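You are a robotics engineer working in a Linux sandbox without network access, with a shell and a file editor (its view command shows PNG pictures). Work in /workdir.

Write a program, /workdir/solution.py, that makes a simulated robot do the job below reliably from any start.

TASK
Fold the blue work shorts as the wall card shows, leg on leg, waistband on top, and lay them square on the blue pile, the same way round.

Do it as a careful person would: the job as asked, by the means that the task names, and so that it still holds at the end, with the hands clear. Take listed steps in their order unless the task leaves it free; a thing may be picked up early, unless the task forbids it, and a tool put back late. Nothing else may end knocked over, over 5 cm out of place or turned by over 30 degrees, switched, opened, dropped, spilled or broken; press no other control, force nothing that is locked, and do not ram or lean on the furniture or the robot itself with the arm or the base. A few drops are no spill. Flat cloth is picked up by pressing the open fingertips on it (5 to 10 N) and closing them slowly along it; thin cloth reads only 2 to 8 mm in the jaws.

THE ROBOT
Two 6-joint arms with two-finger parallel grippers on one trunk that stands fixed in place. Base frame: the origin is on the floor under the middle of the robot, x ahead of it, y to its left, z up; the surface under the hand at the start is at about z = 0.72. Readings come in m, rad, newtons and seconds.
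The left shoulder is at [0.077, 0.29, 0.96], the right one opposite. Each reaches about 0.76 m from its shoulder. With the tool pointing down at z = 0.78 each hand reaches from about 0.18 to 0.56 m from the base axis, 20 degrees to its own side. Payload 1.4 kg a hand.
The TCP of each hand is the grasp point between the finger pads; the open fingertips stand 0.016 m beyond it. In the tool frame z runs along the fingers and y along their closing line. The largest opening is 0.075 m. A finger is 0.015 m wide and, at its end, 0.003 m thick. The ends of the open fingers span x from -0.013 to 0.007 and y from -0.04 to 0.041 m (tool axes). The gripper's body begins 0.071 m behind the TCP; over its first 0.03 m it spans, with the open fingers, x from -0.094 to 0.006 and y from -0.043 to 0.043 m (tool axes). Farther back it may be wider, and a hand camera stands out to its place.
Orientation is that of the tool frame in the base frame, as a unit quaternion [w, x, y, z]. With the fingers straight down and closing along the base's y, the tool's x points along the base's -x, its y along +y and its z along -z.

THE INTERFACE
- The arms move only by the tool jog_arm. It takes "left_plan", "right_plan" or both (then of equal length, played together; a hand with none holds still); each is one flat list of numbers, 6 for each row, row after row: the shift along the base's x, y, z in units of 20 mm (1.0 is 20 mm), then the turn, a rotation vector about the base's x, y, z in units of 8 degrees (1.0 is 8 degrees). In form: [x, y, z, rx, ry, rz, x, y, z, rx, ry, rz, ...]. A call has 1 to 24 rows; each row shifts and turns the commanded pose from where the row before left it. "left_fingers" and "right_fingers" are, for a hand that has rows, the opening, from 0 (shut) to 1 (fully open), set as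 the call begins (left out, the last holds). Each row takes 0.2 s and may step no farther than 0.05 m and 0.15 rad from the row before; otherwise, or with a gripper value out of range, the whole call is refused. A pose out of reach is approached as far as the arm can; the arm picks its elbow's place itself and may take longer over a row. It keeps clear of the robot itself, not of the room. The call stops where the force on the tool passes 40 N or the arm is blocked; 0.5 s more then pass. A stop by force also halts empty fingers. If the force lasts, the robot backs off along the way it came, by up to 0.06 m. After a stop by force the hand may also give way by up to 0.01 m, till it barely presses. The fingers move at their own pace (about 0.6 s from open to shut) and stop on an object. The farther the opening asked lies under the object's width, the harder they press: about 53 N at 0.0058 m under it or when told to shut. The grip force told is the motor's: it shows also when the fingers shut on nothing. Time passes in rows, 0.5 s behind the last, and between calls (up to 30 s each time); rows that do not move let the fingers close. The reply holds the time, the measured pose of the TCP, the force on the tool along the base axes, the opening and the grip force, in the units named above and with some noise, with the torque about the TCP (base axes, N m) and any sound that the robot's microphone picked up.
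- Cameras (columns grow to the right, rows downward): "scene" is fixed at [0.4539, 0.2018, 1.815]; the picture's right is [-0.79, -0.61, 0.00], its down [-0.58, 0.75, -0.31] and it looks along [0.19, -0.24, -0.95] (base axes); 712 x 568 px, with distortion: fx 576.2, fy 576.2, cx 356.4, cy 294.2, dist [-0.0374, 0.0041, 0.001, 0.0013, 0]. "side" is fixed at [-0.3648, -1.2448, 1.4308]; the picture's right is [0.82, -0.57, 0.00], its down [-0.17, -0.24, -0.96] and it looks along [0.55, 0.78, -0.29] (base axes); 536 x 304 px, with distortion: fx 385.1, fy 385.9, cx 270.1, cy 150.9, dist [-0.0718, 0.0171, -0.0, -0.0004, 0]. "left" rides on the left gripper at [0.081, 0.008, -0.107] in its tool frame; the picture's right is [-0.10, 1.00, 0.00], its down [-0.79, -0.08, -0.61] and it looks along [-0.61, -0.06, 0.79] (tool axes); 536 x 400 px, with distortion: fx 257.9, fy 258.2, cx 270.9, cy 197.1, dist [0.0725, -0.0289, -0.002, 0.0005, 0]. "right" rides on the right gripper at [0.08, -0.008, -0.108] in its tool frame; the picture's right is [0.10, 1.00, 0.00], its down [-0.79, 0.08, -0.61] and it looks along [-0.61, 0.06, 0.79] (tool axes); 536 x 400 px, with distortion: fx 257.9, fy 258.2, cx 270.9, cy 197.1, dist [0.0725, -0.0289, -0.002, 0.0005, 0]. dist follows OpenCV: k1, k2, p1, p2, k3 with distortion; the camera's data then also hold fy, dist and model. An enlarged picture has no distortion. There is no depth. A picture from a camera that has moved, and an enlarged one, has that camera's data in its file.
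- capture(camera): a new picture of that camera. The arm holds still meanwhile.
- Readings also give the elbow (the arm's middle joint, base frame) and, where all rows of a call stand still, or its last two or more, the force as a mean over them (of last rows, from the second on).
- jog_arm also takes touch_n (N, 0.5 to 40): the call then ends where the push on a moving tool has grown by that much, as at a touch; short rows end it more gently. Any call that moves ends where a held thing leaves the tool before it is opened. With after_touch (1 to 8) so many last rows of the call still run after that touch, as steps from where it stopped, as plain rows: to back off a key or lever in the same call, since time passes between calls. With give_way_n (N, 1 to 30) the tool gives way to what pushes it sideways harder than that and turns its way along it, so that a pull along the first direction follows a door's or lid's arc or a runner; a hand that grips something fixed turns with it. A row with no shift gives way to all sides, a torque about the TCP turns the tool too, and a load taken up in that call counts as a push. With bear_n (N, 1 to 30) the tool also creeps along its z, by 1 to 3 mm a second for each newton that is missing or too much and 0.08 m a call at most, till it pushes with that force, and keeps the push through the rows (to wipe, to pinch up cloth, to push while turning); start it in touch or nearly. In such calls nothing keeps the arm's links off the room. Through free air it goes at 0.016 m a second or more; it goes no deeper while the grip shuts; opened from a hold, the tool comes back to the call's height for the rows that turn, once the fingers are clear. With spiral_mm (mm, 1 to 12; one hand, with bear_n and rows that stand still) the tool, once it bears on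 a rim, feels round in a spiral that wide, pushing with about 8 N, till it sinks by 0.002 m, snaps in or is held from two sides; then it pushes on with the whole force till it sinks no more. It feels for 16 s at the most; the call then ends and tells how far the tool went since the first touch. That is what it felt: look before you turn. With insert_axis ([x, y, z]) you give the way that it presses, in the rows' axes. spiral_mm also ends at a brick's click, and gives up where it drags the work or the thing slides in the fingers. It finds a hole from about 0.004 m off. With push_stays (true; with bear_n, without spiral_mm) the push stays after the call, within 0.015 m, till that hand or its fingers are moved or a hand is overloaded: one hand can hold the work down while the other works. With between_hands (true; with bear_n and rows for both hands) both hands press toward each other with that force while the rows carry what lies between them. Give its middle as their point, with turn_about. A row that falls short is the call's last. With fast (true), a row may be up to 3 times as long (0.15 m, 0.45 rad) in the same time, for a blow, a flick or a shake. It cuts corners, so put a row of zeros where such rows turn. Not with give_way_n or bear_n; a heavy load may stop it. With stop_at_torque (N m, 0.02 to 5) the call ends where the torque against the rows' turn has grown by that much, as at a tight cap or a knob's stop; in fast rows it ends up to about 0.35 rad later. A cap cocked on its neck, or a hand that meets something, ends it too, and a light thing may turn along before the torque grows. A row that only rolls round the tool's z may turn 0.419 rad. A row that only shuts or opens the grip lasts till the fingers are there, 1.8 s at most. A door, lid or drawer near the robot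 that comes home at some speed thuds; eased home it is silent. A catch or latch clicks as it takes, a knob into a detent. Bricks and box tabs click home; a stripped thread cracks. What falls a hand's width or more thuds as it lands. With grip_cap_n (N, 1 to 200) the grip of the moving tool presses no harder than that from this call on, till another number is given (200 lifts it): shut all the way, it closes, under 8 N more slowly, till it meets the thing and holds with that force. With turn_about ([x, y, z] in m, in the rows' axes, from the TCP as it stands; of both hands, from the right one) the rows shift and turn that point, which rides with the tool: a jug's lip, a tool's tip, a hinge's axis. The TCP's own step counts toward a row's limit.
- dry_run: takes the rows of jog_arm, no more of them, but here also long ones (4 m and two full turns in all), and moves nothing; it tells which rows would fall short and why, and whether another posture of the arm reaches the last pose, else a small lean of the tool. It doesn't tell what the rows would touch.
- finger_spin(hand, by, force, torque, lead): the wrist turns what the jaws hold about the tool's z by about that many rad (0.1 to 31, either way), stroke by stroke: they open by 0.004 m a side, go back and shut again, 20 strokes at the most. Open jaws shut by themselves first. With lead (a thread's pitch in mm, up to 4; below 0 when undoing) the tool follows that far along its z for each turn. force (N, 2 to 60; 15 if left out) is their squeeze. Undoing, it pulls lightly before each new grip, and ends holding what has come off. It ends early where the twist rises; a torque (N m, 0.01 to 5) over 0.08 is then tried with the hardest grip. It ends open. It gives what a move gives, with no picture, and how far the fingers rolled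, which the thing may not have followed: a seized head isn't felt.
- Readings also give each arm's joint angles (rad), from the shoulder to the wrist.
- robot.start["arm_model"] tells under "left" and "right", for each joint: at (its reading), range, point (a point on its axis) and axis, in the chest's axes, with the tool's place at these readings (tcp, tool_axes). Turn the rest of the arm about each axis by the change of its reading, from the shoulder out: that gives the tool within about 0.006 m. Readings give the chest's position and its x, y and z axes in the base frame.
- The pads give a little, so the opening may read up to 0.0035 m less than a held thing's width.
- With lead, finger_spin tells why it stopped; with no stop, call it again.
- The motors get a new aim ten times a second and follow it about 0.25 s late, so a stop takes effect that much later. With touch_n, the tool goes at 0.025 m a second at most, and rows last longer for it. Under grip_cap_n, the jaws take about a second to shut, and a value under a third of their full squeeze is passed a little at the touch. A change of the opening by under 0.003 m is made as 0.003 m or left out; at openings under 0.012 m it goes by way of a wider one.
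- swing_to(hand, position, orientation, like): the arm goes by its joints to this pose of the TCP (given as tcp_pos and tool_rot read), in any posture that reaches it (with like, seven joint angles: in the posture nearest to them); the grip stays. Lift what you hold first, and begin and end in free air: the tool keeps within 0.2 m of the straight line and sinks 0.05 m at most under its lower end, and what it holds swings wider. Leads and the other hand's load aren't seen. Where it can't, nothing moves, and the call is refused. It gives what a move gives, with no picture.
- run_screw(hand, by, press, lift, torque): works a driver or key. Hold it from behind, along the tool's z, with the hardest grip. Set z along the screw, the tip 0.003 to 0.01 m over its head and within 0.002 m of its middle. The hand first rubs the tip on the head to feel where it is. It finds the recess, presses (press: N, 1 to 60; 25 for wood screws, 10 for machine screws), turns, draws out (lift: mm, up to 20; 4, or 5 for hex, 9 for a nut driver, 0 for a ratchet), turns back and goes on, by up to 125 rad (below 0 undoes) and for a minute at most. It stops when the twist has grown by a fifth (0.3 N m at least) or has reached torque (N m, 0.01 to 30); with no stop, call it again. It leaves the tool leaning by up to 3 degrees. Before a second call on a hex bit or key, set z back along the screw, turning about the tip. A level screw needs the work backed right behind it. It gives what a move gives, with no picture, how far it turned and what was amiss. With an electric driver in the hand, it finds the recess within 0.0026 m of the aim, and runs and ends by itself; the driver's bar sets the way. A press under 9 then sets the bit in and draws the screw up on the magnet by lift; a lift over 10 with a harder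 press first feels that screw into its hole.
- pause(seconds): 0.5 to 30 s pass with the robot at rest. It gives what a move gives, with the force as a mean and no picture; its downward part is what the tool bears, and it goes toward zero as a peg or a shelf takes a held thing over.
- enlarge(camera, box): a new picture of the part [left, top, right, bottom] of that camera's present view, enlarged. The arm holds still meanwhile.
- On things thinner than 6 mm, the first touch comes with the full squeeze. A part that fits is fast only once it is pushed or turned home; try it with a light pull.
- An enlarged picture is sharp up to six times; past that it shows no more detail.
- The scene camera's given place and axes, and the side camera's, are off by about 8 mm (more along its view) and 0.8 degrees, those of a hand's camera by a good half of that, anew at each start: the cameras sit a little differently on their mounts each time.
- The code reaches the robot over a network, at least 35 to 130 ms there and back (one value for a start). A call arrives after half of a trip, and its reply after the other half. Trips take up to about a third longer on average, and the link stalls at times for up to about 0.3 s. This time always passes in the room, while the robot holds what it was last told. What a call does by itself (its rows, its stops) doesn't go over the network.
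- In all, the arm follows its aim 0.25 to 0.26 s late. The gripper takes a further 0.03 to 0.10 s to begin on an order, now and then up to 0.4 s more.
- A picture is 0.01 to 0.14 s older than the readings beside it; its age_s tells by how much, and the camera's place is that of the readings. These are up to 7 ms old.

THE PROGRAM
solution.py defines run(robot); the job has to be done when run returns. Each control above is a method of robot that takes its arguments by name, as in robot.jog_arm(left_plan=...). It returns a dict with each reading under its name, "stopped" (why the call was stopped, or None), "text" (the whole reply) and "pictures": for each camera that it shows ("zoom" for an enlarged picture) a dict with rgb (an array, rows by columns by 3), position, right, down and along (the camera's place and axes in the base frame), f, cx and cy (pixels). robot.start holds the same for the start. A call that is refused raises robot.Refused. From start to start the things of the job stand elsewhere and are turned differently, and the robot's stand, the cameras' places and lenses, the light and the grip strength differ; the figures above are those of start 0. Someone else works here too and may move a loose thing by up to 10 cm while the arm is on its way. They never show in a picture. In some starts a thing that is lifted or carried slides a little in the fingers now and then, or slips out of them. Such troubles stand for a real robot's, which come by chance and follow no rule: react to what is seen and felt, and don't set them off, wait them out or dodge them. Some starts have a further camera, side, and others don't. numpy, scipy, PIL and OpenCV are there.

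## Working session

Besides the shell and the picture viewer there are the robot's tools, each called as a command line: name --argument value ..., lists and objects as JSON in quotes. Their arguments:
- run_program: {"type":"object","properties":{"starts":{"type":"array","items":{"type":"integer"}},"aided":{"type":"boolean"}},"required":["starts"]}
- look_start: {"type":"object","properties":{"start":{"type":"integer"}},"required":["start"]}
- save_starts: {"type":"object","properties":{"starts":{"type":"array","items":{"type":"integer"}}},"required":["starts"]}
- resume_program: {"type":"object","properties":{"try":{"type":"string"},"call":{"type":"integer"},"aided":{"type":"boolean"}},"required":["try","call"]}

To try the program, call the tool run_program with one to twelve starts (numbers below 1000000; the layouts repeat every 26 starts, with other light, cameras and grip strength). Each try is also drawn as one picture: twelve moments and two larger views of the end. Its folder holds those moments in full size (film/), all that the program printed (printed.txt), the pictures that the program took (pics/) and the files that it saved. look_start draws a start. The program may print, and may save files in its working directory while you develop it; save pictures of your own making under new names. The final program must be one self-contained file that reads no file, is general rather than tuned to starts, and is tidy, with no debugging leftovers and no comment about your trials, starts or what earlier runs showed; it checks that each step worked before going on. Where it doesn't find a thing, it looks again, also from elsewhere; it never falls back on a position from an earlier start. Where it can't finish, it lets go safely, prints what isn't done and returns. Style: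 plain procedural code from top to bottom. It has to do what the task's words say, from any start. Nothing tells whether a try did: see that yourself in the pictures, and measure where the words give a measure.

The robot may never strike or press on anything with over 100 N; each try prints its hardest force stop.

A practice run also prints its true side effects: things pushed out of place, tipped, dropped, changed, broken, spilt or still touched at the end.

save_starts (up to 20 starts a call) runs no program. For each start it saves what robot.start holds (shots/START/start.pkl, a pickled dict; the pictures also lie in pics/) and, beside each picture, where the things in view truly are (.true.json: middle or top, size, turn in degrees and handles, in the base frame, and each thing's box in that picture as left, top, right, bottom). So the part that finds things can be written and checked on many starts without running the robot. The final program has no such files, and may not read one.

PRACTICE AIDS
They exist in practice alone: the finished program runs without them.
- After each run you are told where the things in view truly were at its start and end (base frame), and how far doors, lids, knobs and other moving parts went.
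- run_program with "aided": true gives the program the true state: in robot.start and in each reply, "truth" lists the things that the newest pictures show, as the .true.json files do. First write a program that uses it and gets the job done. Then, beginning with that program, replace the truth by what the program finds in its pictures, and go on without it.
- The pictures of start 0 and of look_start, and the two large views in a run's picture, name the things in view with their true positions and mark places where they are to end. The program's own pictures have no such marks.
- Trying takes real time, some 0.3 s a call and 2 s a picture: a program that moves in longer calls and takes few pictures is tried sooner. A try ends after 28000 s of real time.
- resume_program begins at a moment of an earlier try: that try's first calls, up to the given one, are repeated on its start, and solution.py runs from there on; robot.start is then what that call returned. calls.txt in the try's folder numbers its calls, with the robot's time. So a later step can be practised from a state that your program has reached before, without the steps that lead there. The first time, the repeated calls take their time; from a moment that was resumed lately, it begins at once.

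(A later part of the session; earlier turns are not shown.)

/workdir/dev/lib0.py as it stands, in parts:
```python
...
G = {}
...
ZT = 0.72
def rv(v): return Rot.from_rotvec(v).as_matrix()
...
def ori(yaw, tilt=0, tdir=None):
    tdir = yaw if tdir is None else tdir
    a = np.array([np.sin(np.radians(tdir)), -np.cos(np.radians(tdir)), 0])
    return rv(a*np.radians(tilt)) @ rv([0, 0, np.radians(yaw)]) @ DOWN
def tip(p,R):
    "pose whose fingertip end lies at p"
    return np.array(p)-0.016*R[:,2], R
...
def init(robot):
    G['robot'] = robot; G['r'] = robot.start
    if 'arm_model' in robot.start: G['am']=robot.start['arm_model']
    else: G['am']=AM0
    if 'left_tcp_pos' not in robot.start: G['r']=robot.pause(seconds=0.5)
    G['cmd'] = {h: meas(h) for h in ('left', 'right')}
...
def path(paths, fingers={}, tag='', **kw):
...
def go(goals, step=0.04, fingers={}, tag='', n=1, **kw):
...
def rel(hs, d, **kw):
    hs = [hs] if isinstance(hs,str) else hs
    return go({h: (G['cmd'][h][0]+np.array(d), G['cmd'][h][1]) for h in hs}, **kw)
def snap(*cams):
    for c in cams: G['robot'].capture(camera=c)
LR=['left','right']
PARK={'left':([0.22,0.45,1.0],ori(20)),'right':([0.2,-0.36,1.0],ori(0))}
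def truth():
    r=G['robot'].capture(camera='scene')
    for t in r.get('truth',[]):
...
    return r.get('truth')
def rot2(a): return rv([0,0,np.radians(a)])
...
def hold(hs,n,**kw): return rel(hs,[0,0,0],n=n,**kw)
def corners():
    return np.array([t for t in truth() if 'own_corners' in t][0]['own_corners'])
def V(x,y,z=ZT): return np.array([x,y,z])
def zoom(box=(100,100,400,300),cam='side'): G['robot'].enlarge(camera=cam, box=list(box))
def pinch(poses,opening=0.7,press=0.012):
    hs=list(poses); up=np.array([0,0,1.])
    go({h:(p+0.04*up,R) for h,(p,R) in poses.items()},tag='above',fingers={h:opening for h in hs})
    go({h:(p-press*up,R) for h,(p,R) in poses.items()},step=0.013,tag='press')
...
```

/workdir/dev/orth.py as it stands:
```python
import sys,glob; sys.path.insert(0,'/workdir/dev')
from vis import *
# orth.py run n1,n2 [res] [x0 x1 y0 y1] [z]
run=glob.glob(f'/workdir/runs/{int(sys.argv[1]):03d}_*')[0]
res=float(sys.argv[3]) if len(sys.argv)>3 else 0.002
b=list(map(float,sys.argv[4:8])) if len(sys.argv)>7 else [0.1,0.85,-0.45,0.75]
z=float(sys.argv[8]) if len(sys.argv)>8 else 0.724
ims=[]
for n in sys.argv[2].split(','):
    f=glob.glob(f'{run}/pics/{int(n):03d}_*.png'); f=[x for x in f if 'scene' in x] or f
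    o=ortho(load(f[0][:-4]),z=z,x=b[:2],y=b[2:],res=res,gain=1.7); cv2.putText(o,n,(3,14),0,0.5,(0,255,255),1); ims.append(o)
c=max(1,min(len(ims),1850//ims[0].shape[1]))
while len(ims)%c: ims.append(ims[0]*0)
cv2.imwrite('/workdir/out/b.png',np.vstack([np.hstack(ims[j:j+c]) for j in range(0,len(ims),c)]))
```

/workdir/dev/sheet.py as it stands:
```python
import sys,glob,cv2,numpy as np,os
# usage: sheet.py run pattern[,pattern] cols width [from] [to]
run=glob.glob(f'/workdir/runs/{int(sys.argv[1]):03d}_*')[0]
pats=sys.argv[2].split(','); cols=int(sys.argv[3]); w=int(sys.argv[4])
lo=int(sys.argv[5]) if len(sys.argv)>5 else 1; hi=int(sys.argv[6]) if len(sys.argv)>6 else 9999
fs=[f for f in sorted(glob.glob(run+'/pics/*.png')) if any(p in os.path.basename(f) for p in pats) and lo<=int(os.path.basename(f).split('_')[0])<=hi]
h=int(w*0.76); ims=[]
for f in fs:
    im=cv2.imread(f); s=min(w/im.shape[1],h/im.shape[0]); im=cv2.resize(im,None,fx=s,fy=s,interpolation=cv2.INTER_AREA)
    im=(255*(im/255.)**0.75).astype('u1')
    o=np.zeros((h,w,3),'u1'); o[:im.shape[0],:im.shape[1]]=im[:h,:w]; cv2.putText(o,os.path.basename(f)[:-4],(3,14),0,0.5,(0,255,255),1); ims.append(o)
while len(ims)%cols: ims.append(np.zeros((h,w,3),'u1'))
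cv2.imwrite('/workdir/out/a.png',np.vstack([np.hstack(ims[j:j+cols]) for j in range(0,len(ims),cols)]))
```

View /workdir/out/a.png

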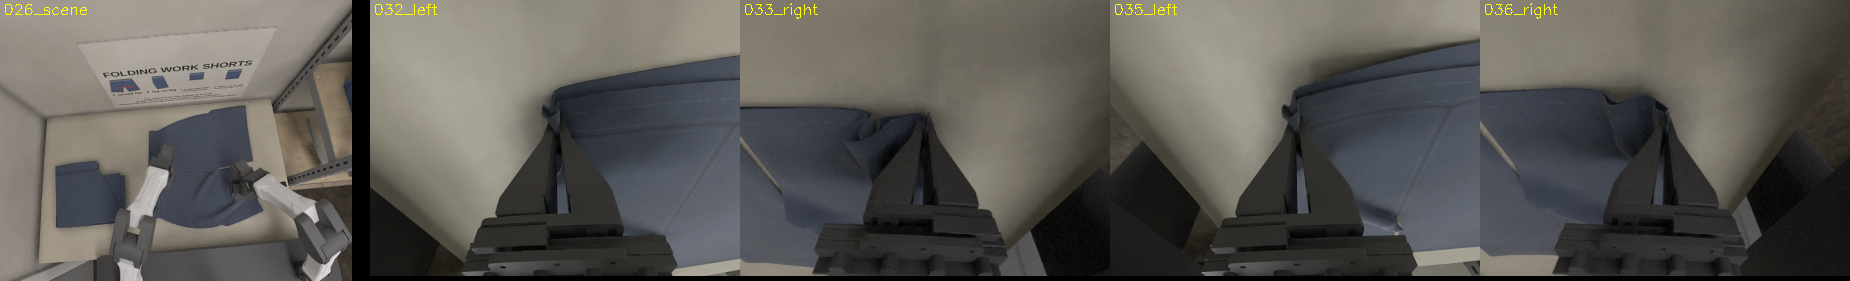

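```bash
cd /workdir; cat >> dev/lib0.py <<'EOF'
def curve(way,step=0.03,**kw):
    "way: list of dicts hand->pose; one smooth call through them"
    hs=list(way[0]); cur={h:G['cmd'][h] for h in hs}; ps={h:[] for h in hs}
    for g in way:
        n=max(max(int(np.ceil(np.linalg.norm(g[h][0]-cur[h][0])/step)),int(np.ceil(Rot.from_matrix(g[h][1]@cur[h][1].T).magnitude()/0.13)),1) for h in hs)
        for h in hs:
            p0,R0=cur[h]; p,R=g[h]; w=Rot.from_matrix(R@R0.T).as_rotvec()
            ps[h]+=[(p0+(p-p0)*k/n,rv(w*k/n)@R0) for k in range(1,n+1)]
        cur=g
    return path(ps,**kw)
EOF
cat > dev/e7.py <<'EOF'
def run(robot):
    init(robot)
    def P(xa,za,la,xb,zb,lb,ya=0.215,yb=-0.205):
        return {'left':tip(V(xa,ya,ZT+za),ori(-90,la,0)),'right':tip(V(xb,yb,ZT+zb),ori(90,lb,0))}
    curve([P(0.29,0.08,0,0.25,0.16,0),P(0.23,0.15,0,0.23,0.27,15),P(0.22,0.20,5,0.21,0.33,30)],tag='slide')
    c=corners(); zoom(); snap('left','right')
    B,B2,A2,A=c
    e=B2-A2; e[2]=0; th=np.degrees(np.arctan2(e[1],e[0]))+75.9+90
    print('th',th)
    u=rot2(th)@[1,0,0]; v=rot2(th)@[0,1,0]
    a=A2+0.034*v-0.022*u; b=B2+0.036*v+0.025*u
    print(a,b)
    def Q(s,za,zb,la,lb):
        pa=a+v*s*0.162; pb=b+v*s*0.281; pa[2]=ZT+za; pb[2]=ZT+zb
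        return {'left':tip(pa,ori(th-180,la,0)),'right':tip(pb,ori(th,lb,0))}
    curve([Q(1,0.16,0.28,5,25),Q(0.5,0.10,0.17,0,20),Q(0.15,0.045,0.06,0,15),Q(0,0.012,0.012,0,15)],tag='fold')
    snap('left','right'); truth()
    hold(LR,1,fingers={'left':0.7,'right':0.7},tag='open')
    snap('left','right')
    rel(LR,[0.0,0,0.07],step=0.02)
    go(PARK,tag='park')
    truth()
EOF
cat dev/lib0.py dev/e7.py > solution.py
```

```text
(no output)
```

resume_program --try "010_start8" --call 26 --aided true

```text
start 8: the program ran to its end; ended at 52 s after 15 calls; force stops 0; side effects: none; picture: runs/011_start8/film.png
truly, at the start (base frame, m): blue work shorts middle [0.447, -0.024, 0.723], its own corners (two of the hem, then the upper outer ends) [[0.211, 0.294, 0.726], [0.208, -0.34, 0.726], [0.688, -0.223, 0.727], [0.689, 0.169, 0.731]], the middle of its top edge [0.689, -0.025, 0.722], 100% lying open
truly, at the end (base frame, m): blue work shorts middle [0.439, 0.039, 0.726], its own corners (two of the hem, then the upper outer ends) [[0.619, -0.159, 0.739], [0.665, -0.156, 0.723], [0.448, 0.284, 0.725], [0.426, 0.277, 0.745]], the middle of its top edge [0.257, 0.243, 0.731], 50% lying open; folded blue work shorts middle [0.419, 0.497, 0.744], turned -86.0 degrees; folded blue work shorts middle [0.4, 0.496, 0.728], turned -89.0 degrees; door lever middle [-0.061, 0.766, 1.021], turned to -0.0 degrees (shut 0.0, open 40.0); parts bin middle [0.57, -0.57, 1.093], turned -90.0 degrees
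truly, parts that move: door lever turns from 0 (shut) to 40 (open) degrees: -0 at the start, -0 to -0 on the way, -0 at the end
slide    t=40.7 l p=[0.215 0.215 0.934] e=[-3.  0. -2.] r=[-0.  2. -0.] F=[1.5, 0.2, -2.6] w=0.0038
slide    t=40.7 r p=[ 0.203 -0.2    1.059] e=[ 1.  5. -5.] r=[1. 1. 0.] F=[1.0, -1.3, -3.5] w=0.0035
{'name': 'blue work shorts', 'centre': [0.338, 0.023, 0.809], 'top_z': 1.059, 'own_corners': [[0.199, -0.216, 1.046], [0.663, -0.157, 0.724], [0.447, 0.281, 0.725], [0.205, 0.231, 0.93]], 'lies_open': 0.72, 'neck': [0.268, 0.246, 0.762]}
th 102.1502423696889
[0.418 0.252 0.725] [ 0.623 -0.14   0.724]
fold     t=45.4 l p=[0.411 0.252 0.751] e=[-7.  0.  3.] r=[ 0.  1. -0.] F=[-3.3, -0.1, 1.2] w=0.0038
fold     t=45.4 r p=[ 0.617 -0.138  0.754] e=[-1.  3.  6.] r=[ 1.  0. -0.] F=[-7.8, -2.1, 1.9] w=0.0035
{'name': 'blue work shorts', 'centre': [0.439, 0.039, 0.727], 'top_z': 0.758, 'own_corners': [[0.622, -0.156, 0.744], [0.666, -0.155, 0.722], [0.448, 0.284, 0.725], [0.398, 0.267, 0.749]], 'lies_open': 0.5, 'neck': [0.257, 0.244, 0.732]}
open     t=46.8 l p=[0.413 0.254 0.751] e=[-5.  1.  3.] r=[-0.  1. -0.] F=[-0.1, 0.3, 0.3] w=0.0522
open     t=46.8 r p=[ 0.62  -0.139  0.751] e=[2. 2. 4.] r=[ 1. -0. -0.] F=[1.6, 1.0, 0.9] w=0.0528
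         t=48.4 l p=[0.412 0.254 0.816] e=[-6.  2. -2.] r=[ 0.  2. -0.] F=[0.0, -0.7, 0.4] w=0.0522
         t=48.4 r p=[ 0.619 -0.14   0.816] e=[ 1.  1. -2.] r=[ 0.  0. -0.] F=[-2.7, -1.3, -0.3] w=0.0528
park     t=51.6 l p=[0.215 0.451 1.   ] e=[-5.  1. -0.] r=[-1.  0. -0.] F=[-0.8, -0.2, -3.4] w=0.0522
park     t=51.6 r p=[ 0.203 -0.359  1.   ] e=[3. 1. 0.] r=[-0. -0. -0.] F=[0.6, 1.0, -0.9] w=0.0528
{'name': 'blue work shorts', 'centre': [0.439, 0.039, 0.726], 'top_z': 0.754, 'own_corners': [[0.619, -0.159, 0.739], [0.665, -0.156, 0.723], [0.448, 0.284, 0.725], [0.426, 0.277, 0.745]], 'lies_open': 0.5, 'neck': [0.257, 0.243, 0.731]}
```

```bash
cd /workdir; python3 dev/sheet.py 11 _ 5 370 33; tail -7 runs/011*/calls.txt
```

```text
35 45.6 s capture
36 46.8 s jog_arm
37 46.9 s capture
38 47.0 s capture
39 48.4 s jog_arm
40 51.6 s jog_arm
41 51.6 s capture
```

View /workdir/out/a.png

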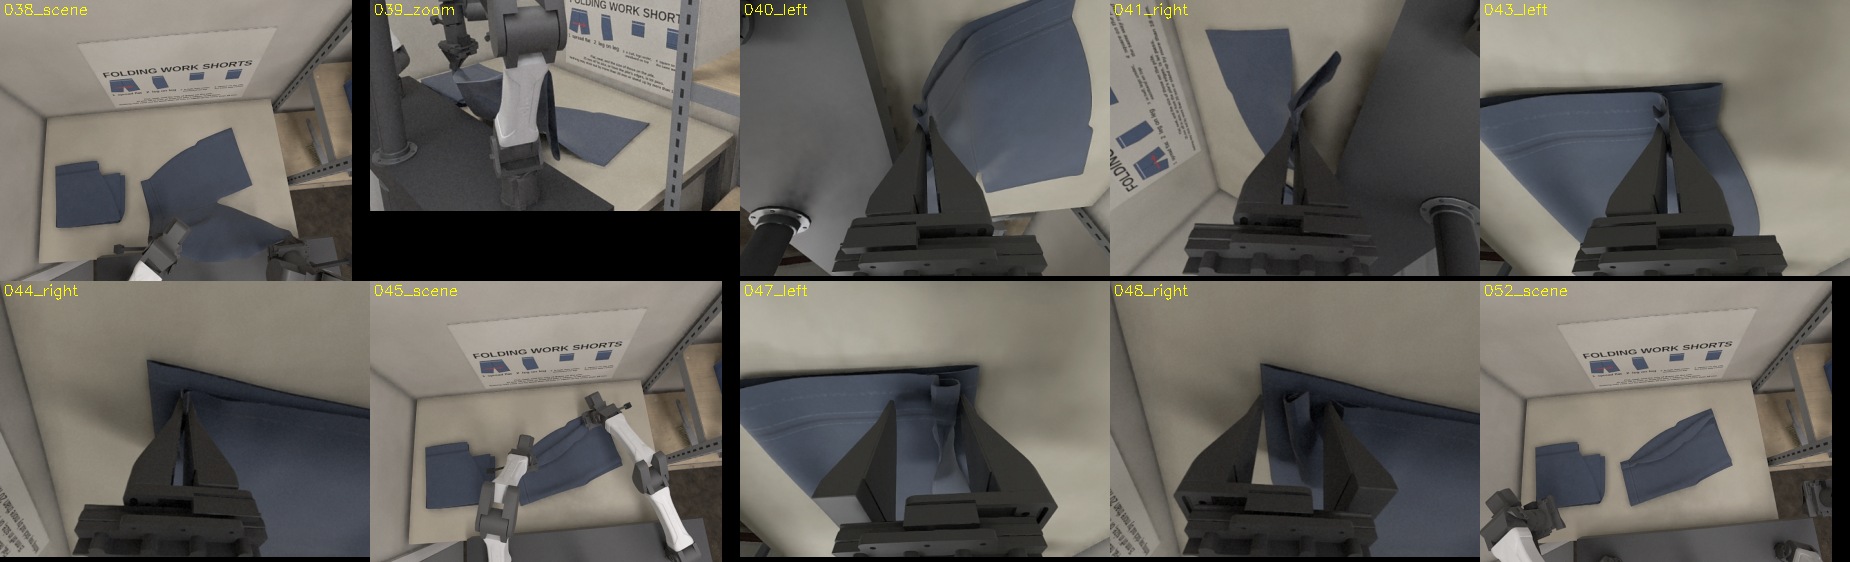

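```bash
cd /workdir; python3 dev/orth.py 11 52 0.001 0.2 0.75 -0.3 0.35; python3 - <<'EOF'
import cv2,numpy as np
b=cv2.imread('out/b.png'); ims=[b]
for n in ('047_left','048_right'):
    a=cv2.imread(f'runs/011_start8/pics/{n}.png')[60:335,130:400]; a=(255*(cv2.resize(a,(540,b.shape[0]),interpolation=cv2.INTER_CUBIC)/255.)**0.65).astype('u1'); ims.append(a)
cv2.imwrite('out/b.png',np.hstack(ims))
EOF
```

```text
(no output)
```

View /workdir/out/b.png

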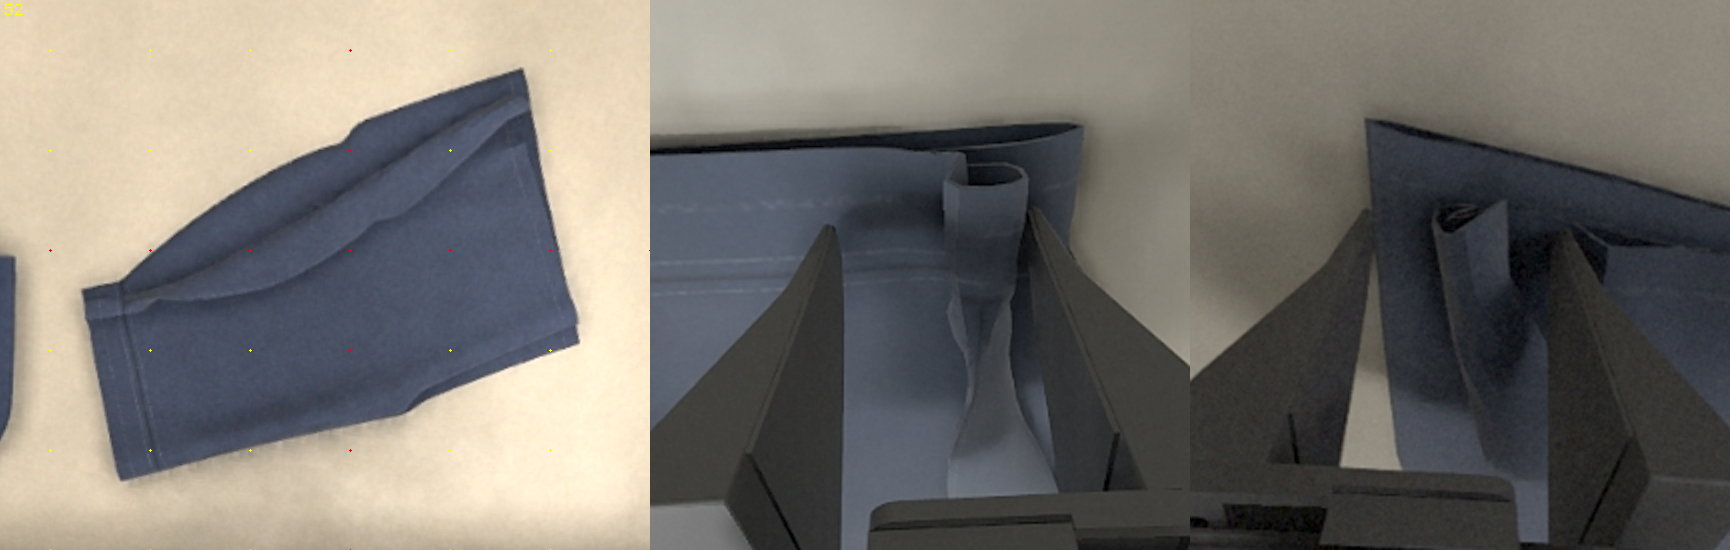

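```bash
cd /workdir; cat > dev/e8.py <<'EOF'
def run(robot):
    init(robot)
    B,A=V(0.275,-0.24),V(0.286,0.243)
    D=0.020
    gA=A+[D-0.0225-0.004,-0.028,0]; gB=B+[D-0.0225-0.004,0.035,0]
    go({'left':tip(gA+[0,0,0.06],ori(-92))})
    pinch({'left':tip(gA,ori(-92)),'right':tip(gB,ori(90))},opening=0.6,press=0.010)
    snap('left','right')
    def P(xa,za,la,xb,zb,lb,sb):
        dy=np.sqrt(0.440**2-(za-zb)**2-(xa-xb)**2)
        return {'left':tip(V(xa,0.225,ZT+za),ori(-90,la,0)),'right':tip(V(xb,0.225-dy,ZT+zb),rv([0,-np.radians(lb),0])@ori(90,sb))}
    curve([P(0.29,0.03,-10,0.28,0.04,-10,0),P(0.29,0.10,-20,0.27,0.18,-20,15)],tag='slide')
    snap('left','right')
    curve([P(0.24,0.16,-15,0.24,0.27,-5,30),P(0.22,0.21,-5,0.21,0.34,5,40)],tag='slide')
    c=corners(); snap('left','right')
    B,B2,A2,A=c
    e=B2-A2; e[2]=0; th=np.degrees(np.arctan2(e[1],e[0]))+75.9+90
    print('th',th)
    u=rot2(th)@[1,0,0]; v=rot2(th)@[0,1,0]
    a=A2+(D-0.005)*v-0.026*u; b=B2+(D-0.003)*v+0.030*u
    def Q(s,za,zb,la,lb,sb):
        pa=a+v*s*0.176; pb=b+v*s*0.295; pa[2]=ZT+za; pb[2]=ZT+zb
        return {'left':tip(pa,ori(th-180,la,0)),'right':tip(pb,rv([0,-np.radians(lb),0])@ori(th,sb))}
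    curve([Q(1,0.17,0.29,-15,0,30),Q(0.5,0.11,0.18,-20,10,15)],tag='fold')
    snap('left','right')
    curve([Q(0.15,0.045,0.06,-25,15,5),Q(0,0.010,0.010,-25,18,0)],tag='fold')
    snap('left','right')
    hold(LR,1,fingers={'left':0.7,'right':0.7},tag='open')
    rel(LR,[0.01,0,0.07],step=0.02)
    go(PARK,tag='park')
    truth()
EOF
cat dev/lib0.py dev/e8.py > solution.py; sed -n 17,21p runs/010*/calls.txt
```

```text
17 28.2 s jog_arm
18 29.2 s jog_arm
19 29.3 s capture
20 31.9 s jog_arm
21 32.8 s jog_arm
```

resume_program --try "010_start8" --call 18 --aided true

```text
start 8: the program ran to its end; ended at 54 s after 23 calls; force stops 0; side effects: none; picture: runs/012_start8/film.png
truly, at the start (base frame, m): blue work shorts middle [0.447, -0.024, 0.723], its own corners (two of the hem, then the upper outer ends) [[0.211, 0.294, 0.726], [0.208, -0.34, 0.726], [0.688, -0.223, 0.727], [0.689, 0.169, 0.731]], the middle of its top edge [0.689, -0.025, 0.722], 100% lying open
truly, at the end (base frame, m): blue work shorts middle [0.451, 0.038, 0.726], its own corners (two of the hem, then the upper outer ends) [[0.642, -0.177, 0.732], [0.663, -0.169, 0.722], [0.474, 0.285, 0.724], [0.472, 0.276, 0.739]], the middle of its top edge [0.283, 0.256, 0.732], 51% lying open; folded blue work shorts middle [0.419, 0.497, 0.744], turned -86.0 degrees; folded blue work shorts middle [0.4, 0.496, 0.728], turned -89.0 degrees; door lever middle [-0.061, 0.766, 1.021], turned to -0.0 degrees (shut 0.0, open 40.0)
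truly, parts that move: door lever turns from 0 (shut) to 40 (open) degrees: -0 at the start, -0 to -0 on the way, -0 at the end
. 10.] r=[-0. -3. -0.] F=[-2.1, -0.4, 9.2] w=0.0067
close    t=36.5 r p=[ 0.282 -0.205  0.739] e=[13.  0. 13.] r=[-1. -3.  0.] F=[-0.1, 1.1, 13.3] w=0.0016
slide    t=38.6 l p=[0.303 0.221 0.833] e=[ 7. -4. -2.] r=[-2. -2. -0.] F=[-0.8, -1.4, -2.6] w=0.0026
slide    t=38.6 r p=[ 0.279 -0.21   0.912] e=[ 4.  1. -2.] r=[ 0. -1.  0.] F=[2.8, 2.1, -1.8] w=0.0016
   !! unreachable slide right 6 [ 0.209 -0.206  1.072] 0.007 [ 0.156 -0.5    1.869  1.536  0.896 -1.372]
slide    t=40.8 l p=[0.226 0.222 0.947] e=[ 4. -3.  1.] r=[-2. -0. -0.] F=[3.0, -2.6, 0.4] w=0.0026
slide    t=40.8 r p=[ 0.214 -0.206  1.062] e=[  5.  -0. -10.] r=[-1.  2. -0.] F=[0.8, 1.6, -0.1] w=0.0016
{'name': 'blue work shorts', 'centre': [0.351, 0.027, 0.805], 'top_z': 1.055, 'own_corners': [[0.212, -0.222, 1.045], [0.665, -0.168, 0.724], [0.472, 0.283, 0.726], [0.231, 0.242, 0.943]], 'lies_open': 0.73, 'neck': [0.291, 0.257, 0.761]}
th 99.06791825773823
fold     t=44.4 l p=[0.384 0.238 0.847] e=[ 4. -3.  2.] r=[-1. -1. -0.] F=[-4.9, 1.0, -1.1] w=0.0026
fold     t=44.4 r p=[ 0.496 -0.168  0.907] e=[ 1.  1. -8.] r=[-1.  1. -1.] F=[-8.1, -1.7, -1.4] w=0.0016
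fold     t=47.0 l p=[0.469 0.252 0.75 ] e=[ 1. -3.  6.] r=[-1. -1.  0.] F=[-6.7, 0.7, 1.4] w=0.0026
fold     t=47.0 r p=[ 0.631 -0.141  0.752] e=[-8.  1.  7.] r=[ 1.  2. -0.] F=[-3.3, -1.0, 1.3] w=0.0016
open     t=49.1 l p=[0.469 0.25  0.75 ] e=[ 1. -5.  6.] r=[-1. -1.  0.] F=[0.3, 0.0, -0.1] w=0.0522
open     t=49.1 r p=[ 0.635 -0.141  0.754] e=[-4. -0.  9.] r=[ 1.  1. -0.] F=[-0.8, -0.9, 1.9] w=0.0525
   !! unreachable  left 0 [0.471 0.255 0.762] 0.018 [ 0.18   1.344  0.635  1.536  1.495 -1.249]
   !! unreachable  right 0 [ 0.641 -0.141  0.763] 0.003 [ 0.369  1.515  0.24   1.083  1.682 -1.38 ]
         t=50.1 l p=[0.468 0.252 0.753] e=[-10.  -3. -61.] r=[-1. -0. -0.] F=[10.5, -2.2, -2.1] w=0.0522
         t=50.1 r p=[ 0.634 -0.142  0.764] e=[-14.  -1. -51.] r=[ 0.  1. -0.] F=[-0.3, -0.2, 0.0] w=0.0525
   !! unreachable park left 0 [0.46  0.269 0.828] 0.035 [ 0.143  1.151  0.748  1.536  1.488 -1.157]
park     t=53.6 l p=[0.213 0.448 0.941] e=[ -7.  -2. -59.] r=[ 1. -0. -0.] F=[2.1, 1.8, 0.4] w=0.0522
park     t=53.6 r p=[ 0.187 -0.364  0.948] e=[-13.  -4. -52.] r=[ 0. -0. -0.] F=[3.1, 0.0, 1.6] w=0.0525
{'name': 'blue work shorts', 'centre': [0.451, 0.038, 0.726], 'top_z': 0.748, 'own_corners': [[0.642, -0.177, 0.732], [0.663, -0.169, 0.722], [0.474, 0.285, 0.724], [0.472, 0.276, 0.739]], 'lies_open': 0.51, 'neck': [0.283, 0.256, 0.732]}
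```

```bash
cd /workdir; python3 dev/sheet.py 12 _ 6 310 26
```

```text
(no output)
```

View /workdir/out/a.png

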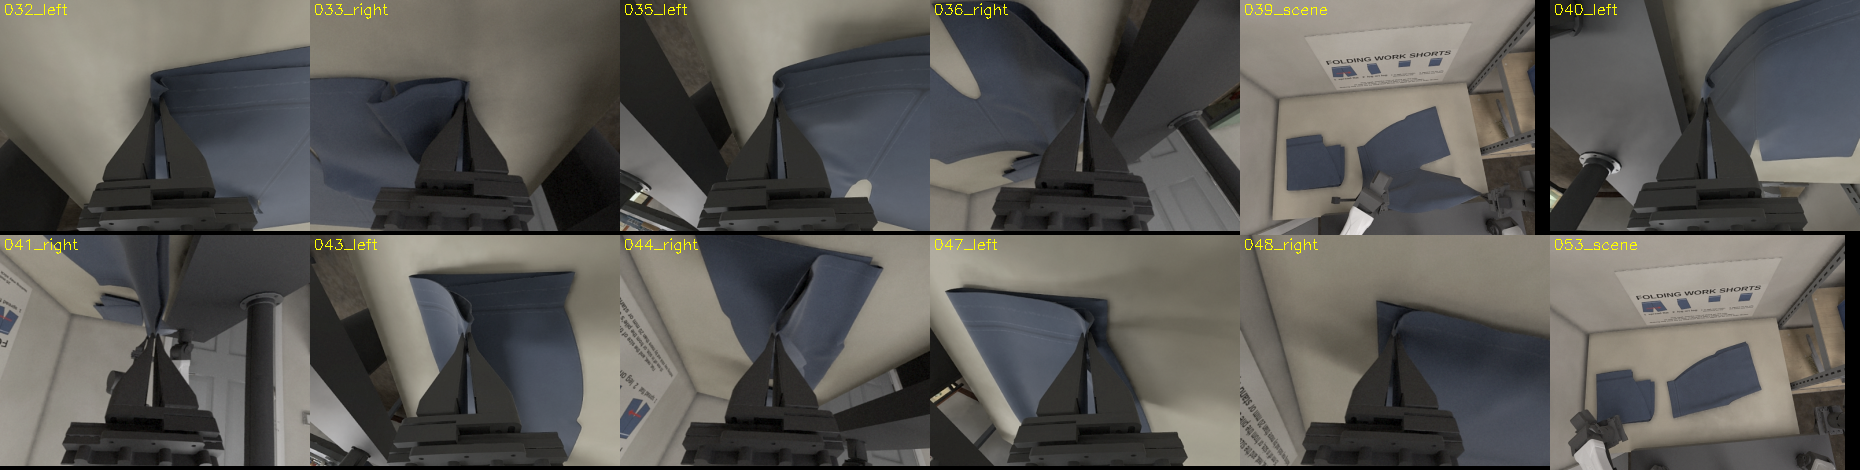

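```bash
cd /workdir; ls; ls dev runs out; cat dev/lib0.py
```

```text
dev
out
pics
runs
shots
solution.py
start0
dev:
card.py
e1.py
e2.py
e3.py
e4.py
e5.py
e6.py
e7.py
e8.py
kin.py
lib0.py
orth.py
sheet.py
vis.py

out:
a.png
b.png
card.png
sheet_left.png
sheet_scene.png

runs:
002_start0
003_start8
004_start8
005_start8
006_start8
007_start8
008_start8
009_start8
010_start8
011_start8
012_start8
import numpy as np, cv2, time
from scipy.spatial.transform import Rotation as Rot
np.set_printoptions(precision=3, suppress=True, linewidth=200)
DOWN = np.diag([-1., 1, -1])
G = {}
J = [0,1,3,4,5,6]
BASE = {'left': np.array([0.06,0.3]), 'right': np.array([0.06,-0.3])}
ZT = 0.72
def rv(v): return Rot.from_rotvec(v).as_matrix()
def rod(a,t):
    K=np.array([[0,-a[2],a[1]],[a[2],0,-a[0]],[-a[1],a[0],0]])
    return np.eye(3)+np.sin(t)*K+(1-np.cos(t))*K@K
def fk(h,q):
    m=G['am'][h]; R=np.eye(3); t=np.array([0,0,0.96]); pts=[];ax=[]
    for k,j in enumerate(J):
        a=np.array(m['axis'][j]);a=a/np.linalg.norm(a); p=np.array(m['point'][j])
        pts.append(R@p+t); ax.append(R@a)
        Rj=rod(a,q[k]-m['at'][j])
        t=t+R@(p-Rj@p); R=R@Rj
    return R@np.array(m['tcp'])+t, R@np.array(m['tool_axes']).T, np.array(pts), np.array(ax)
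def ik(h,P,T,q0=None,it=50):
    m=G['am'][h]; lo,hi=np.array(m['range'])[J].T
    hi=hi.copy(); hi[2]=2.75
    q=np.array(m['at'])[J] if q0 is None else np.array(q0)
    for i in range(it):
        p,R,pts,ax=fk(h,q)
        e=np.r_[P-p,0.2*Rot.from_matrix(T@R.T).as_rotvec()]
        if np.linalg.norm(e)<3e-4: break
        Jm=np.vstack([np.cross(ax,p-pts).T,0.2*ax.T])
        dq=Jm.T@np.linalg.solve(Jm@Jm.T+1e-4*np.eye(6),e)
        dq*=min(1,0.4/np.abs(dq).max())
        q=np.clip(q+dq,lo,hi)
    return q,np.linalg.norm(e)
def ori(yaw, tilt=0, tdir=None):
    tdir = yaw if tdir is None else tdir
    a = np.array([np.sin(np.radians(tdir)), -np.cos(np.radians(tdir)), 0])
    return rv(a*np.radians(tilt)) @ rv([0, 0, np.radians(yaw)]) @ DOWN
def tip(p,R):
    "pose whose fingertip end lies at p"
    return np.array(p)-0.016*R[:,2], R
def meas(h, r=None):
    r = r or G['r']; w, x, y, z = r[h+'_tool_rot']
    return np.array(r[h+'_tcp_pos']), Rot.from_quat([x, y, z, w]).as_matrix()
def init(robot):
    G['robot'] = robot; G['r'] = robot.start
    if 'arm_model' in robot.start: G['am']=robot.start['arm_model']
    else: G['am']=AM0
    if 'left_tcp_pos' not in robot.start: G['r']=robot.pause(seconds=0.5)
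    G['cmd'] = {h: meas(h) for h in ('left', 'right')}
def show(tag, hs):
    r = G['r']
    for h in hs:
        p, R = meas(h); c, C = G['cmd'][h]
        print(f"{tag:8s} t={r['t']:.1f} {h[0]} p={p} e={((p-c)*1000).round()} r={np.degrees(Rot.from_matrix(R@C.T).as_rotvec()).round()} F={r[h+'_wrist_force']} w={r[h+'_width']}")
    extra=[l for l in r['text'].split('\n') if not l.startswith(('t:','left','right','chest'))]
    if extra: print('   >>',extra)
    return extra
def path(paths, fingers={}, tag='', **kw):
    n = len(next(iter(paths.values())))
    for h,ps in paths.items():
        q=np.array(G['r'][h+'_joint angles'])[J]
        for k,(p,R) in enumerate(ps):
            q,e=ik(h,p,R,q)
            if e>0.002: print('   !! unreachable',tag,h,k,p,round(e,3),q); break
    for a in range(0, n, 24):
        args = dict(kw)
        for h, ps in paths.items():
            rows = []; p0, R0 = G['cmd'][h]
            for p, R in ps[a:a+24]:
                rows += list((p-p0)/0.02) + list(np.degrees(Rot.from_matrix(R@R0.T).as_rotvec())/8)
                p0, R0 = p, R
            args[h+'_plan'] = [float(x) for x in rows]; G['cmd'][h] = (np.array(p0), R0)
            if h in fingers: args[h+'_fingers'] = fingers[h]
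        G['r'] = G['robot'].jog_arm(**args)
        ex=show(tag, paths)
        if G['r']['stopped'] or any('short' in x for x in ex):
            for h in paths: G['cmd'][h]=meas(h)
            break
    return G['r']
def go(goals, step=0.04, fingers={}, tag='', n=1, **kw):
    for h, (p, R) in goals.items():
        p0, R0 = G['cmd'][h]
        n = max(n, int(np.ceil(np.linalg.norm(np.array(p)-p0)/step)), int(np.ceil(Rot.from_matrix(R@R0.T).magnitude()/0.14)))
    paths = {}
    for h, (p, R) in goals.items():
        p0, R0 = G['cmd'][h]; w = Rot.from_matrix(R@R0.T).as_rotvec()
        paths[h] = [(p0+(np.array(p)-p0)*k/n, rv(w*k/n)@R0) for k in range(1, n+1)]
    return path(paths, fingers, tag, **kw)
def rel(hs, d, **kw):
    hs = [hs] if isinstance(hs,str) else hs
    return go({h: (G['cmd'][h][0]+np.array(d), G['cmd'][h][1]) for h in hs}, **kw)
def snap(*cams):
    for c in cams: G['robot'].capture(camera=c)
LR=['left','right']
PARK={'left':([0.22,0.45,1.0],ori(20)),'right':([0.2,-0.36,1.0],ori(0))}
def truth():
    r=G['robot'].capture(camera='scene')
    for t in r.get('truth',[]):
        if 'own_corners' in t: print({k:v for k,v in t.items() if k not in('corners','box')})
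    return r.get('truth')
def rot2(a): return rv([0,0,np.radians(a)])
AM0={'left': {'at': [0.53407, 0.26686, 0.0, 1.43745, 1.43745, 1.56713, 0.53145], 'range': [[-2.58309, 3.01942], [-1.53589, 2.05949], [0.0, 0.0], [0.03491, 3.05433], [-1.53589, 1.53589], [0.03491, 3.10669], [-2.05949, 2.05949]], 'point': [[0.06, 0.3, -0.0409], [0.0772, 0.2898, 0.0], [0.0772, 0.2898, 0.0], [0.1371, 0.2544, 0.2547], [0.353, 0.1267, 0.2815], [0.387, 0.1066, 0.2075], [0.3529, 0.1266, 0.1722]], 'axis': [[0.0, 0.0, -1.0], [0.5091, 0.8607, 0.0], [0.0, 0.0, 0.0], [0.5091, 0.8607, 0.0], [0.5091, 0.8607, 0.0], [0.8607, -0.5091, -0.0002], [0.002, 0.0031, 1.0]], 'slides': [False, False, False, False, False, False, False], 'tcp': [0.3087, 0.1263, 0.0413], 'tool_axes': [[-1.0, 0.0027, 0.002], [0.0027, 1.0, -0.0031], [-0.002, -0.0031, -1.0]]}, 'right': {'at': [0.41574, 0.43808, 0.0, 1.47707, 1.22522, 1.56713, 0.41277], 'range': [[-2.58309, 3.01942], [-1.53589, 2.05949], [0.0, 0.0], [0.03491, 3.05433], [-1.53589, 1.53589], [0.03491, 3.10669], [-2.05949, 2.05949]], 'point': [[0.06, -0.3, -0.0409], [0.0783, -0.2919, 0.0], [0.0783, -0.2919, 0.0], [0.1807, -0.2467, 0.2391], [0.4102, -0.1453, 0.2128], [0.4465, -0.1294, 0.1389], [0.4103, -0.1452, 0.1035]], 'axis': [[0.0, 0.0, 1.0], [-0.4039, 0.9148, 0.0], [0.0, 0.0, 0.0], [-0.4039, 0.9148, 0.0], [-0.4039, 0.9148, 0.0], [-0.9148, -0.4039, -0.0012], [-0.0005, 0.0039, -1.0]], 'slides': [False, False, False, False, False, False, False], 'tcp': [0.3663, -0.1448, -0.0275], 'tool_axes': [[-1.0, -0.0029, 0.0004], [-0.0029, 1.0, 0.0039], [-0.0005, 0.0039, -1.0]]}}
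def polar(h,p):
    d=np.array(p[:2])-BASE[h]; return np.hypot(*d), np.degrees(np.arctan2(d[1],d[0]))
def poke(h,p):
    r,az=polar(h,p)
    return tip(p,ori(az,np.clip((r-0.44)/0.0042,0,42)))
def frame(tr):
    t=[t for t in tr if 'own_corners' in t][0]; c=np.array(t['own_corners'])
    d=c[3]-c[2]; th=np.degrees(np.arctan2(-d[0],d[1]))
    w=(c[2]+c[3])/2; H=w-rot2(th)@[0.479,0,0]; H[2]=ZT
    return H,th
def W(H,th,u,v,z=0): return H+rot2(th)@[u,v,z]
def hold(hs,n,**kw): return rel(hs,[0,0,0],n=n,**kw)
def corners():
    return np.array([t for t in truth() if 'own_corners' in t][0]['own_corners'])
def V(x,y,z=ZT): return np.array([x,y,z])
def zoom(box=(100,100,400,300),cam='side'): G['robot'].enlarge(camera=cam, box=list(box))
def pinch(poses,opening=0.7,press=0.012):
    hs=list(poses); up=np.array([0,0,1.])
    go({h:(p+0.04*up,R) for h,(p,R) in poses.items()},tag='above',fingers={h:opening for h in hs})
    go({h:(p-press*up,R) for h,(p,R) in poses.items()},step=0.013,tag='press')
    hold(hs,2,fingers={h:0 for h in hs},grip_cap_n=50,tag='close')
def curve(way,step=0.03,**kw):
    "way: list of dicts hand->pose; one smooth call through them"
    hs=list(way[0]); cur={h:G['cmd'][h] for h in hs}; ps={h:[] for h in hs}
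    for g in way:
        n=max(max(int(np.ceil(np.linalg.norm(g[h][0]-cur[h][0])/step)),int(np.ceil(Rot.from_matrix(g[h][1]@cur[h][1].T).magnitude()/0.13)),1) for h in hs)
        for h in hs:
            p0,R0=cur[h]; p,R=g[h]; w=Rot.from_matrix(R@R0.T).as_rotvec()
            ps[h]+=[(p0+(p-p0)*k/n,rv(w*k/n)@R0) for k in range(1,n+1)]
        cur=g
    return path(ps,**kw)
```

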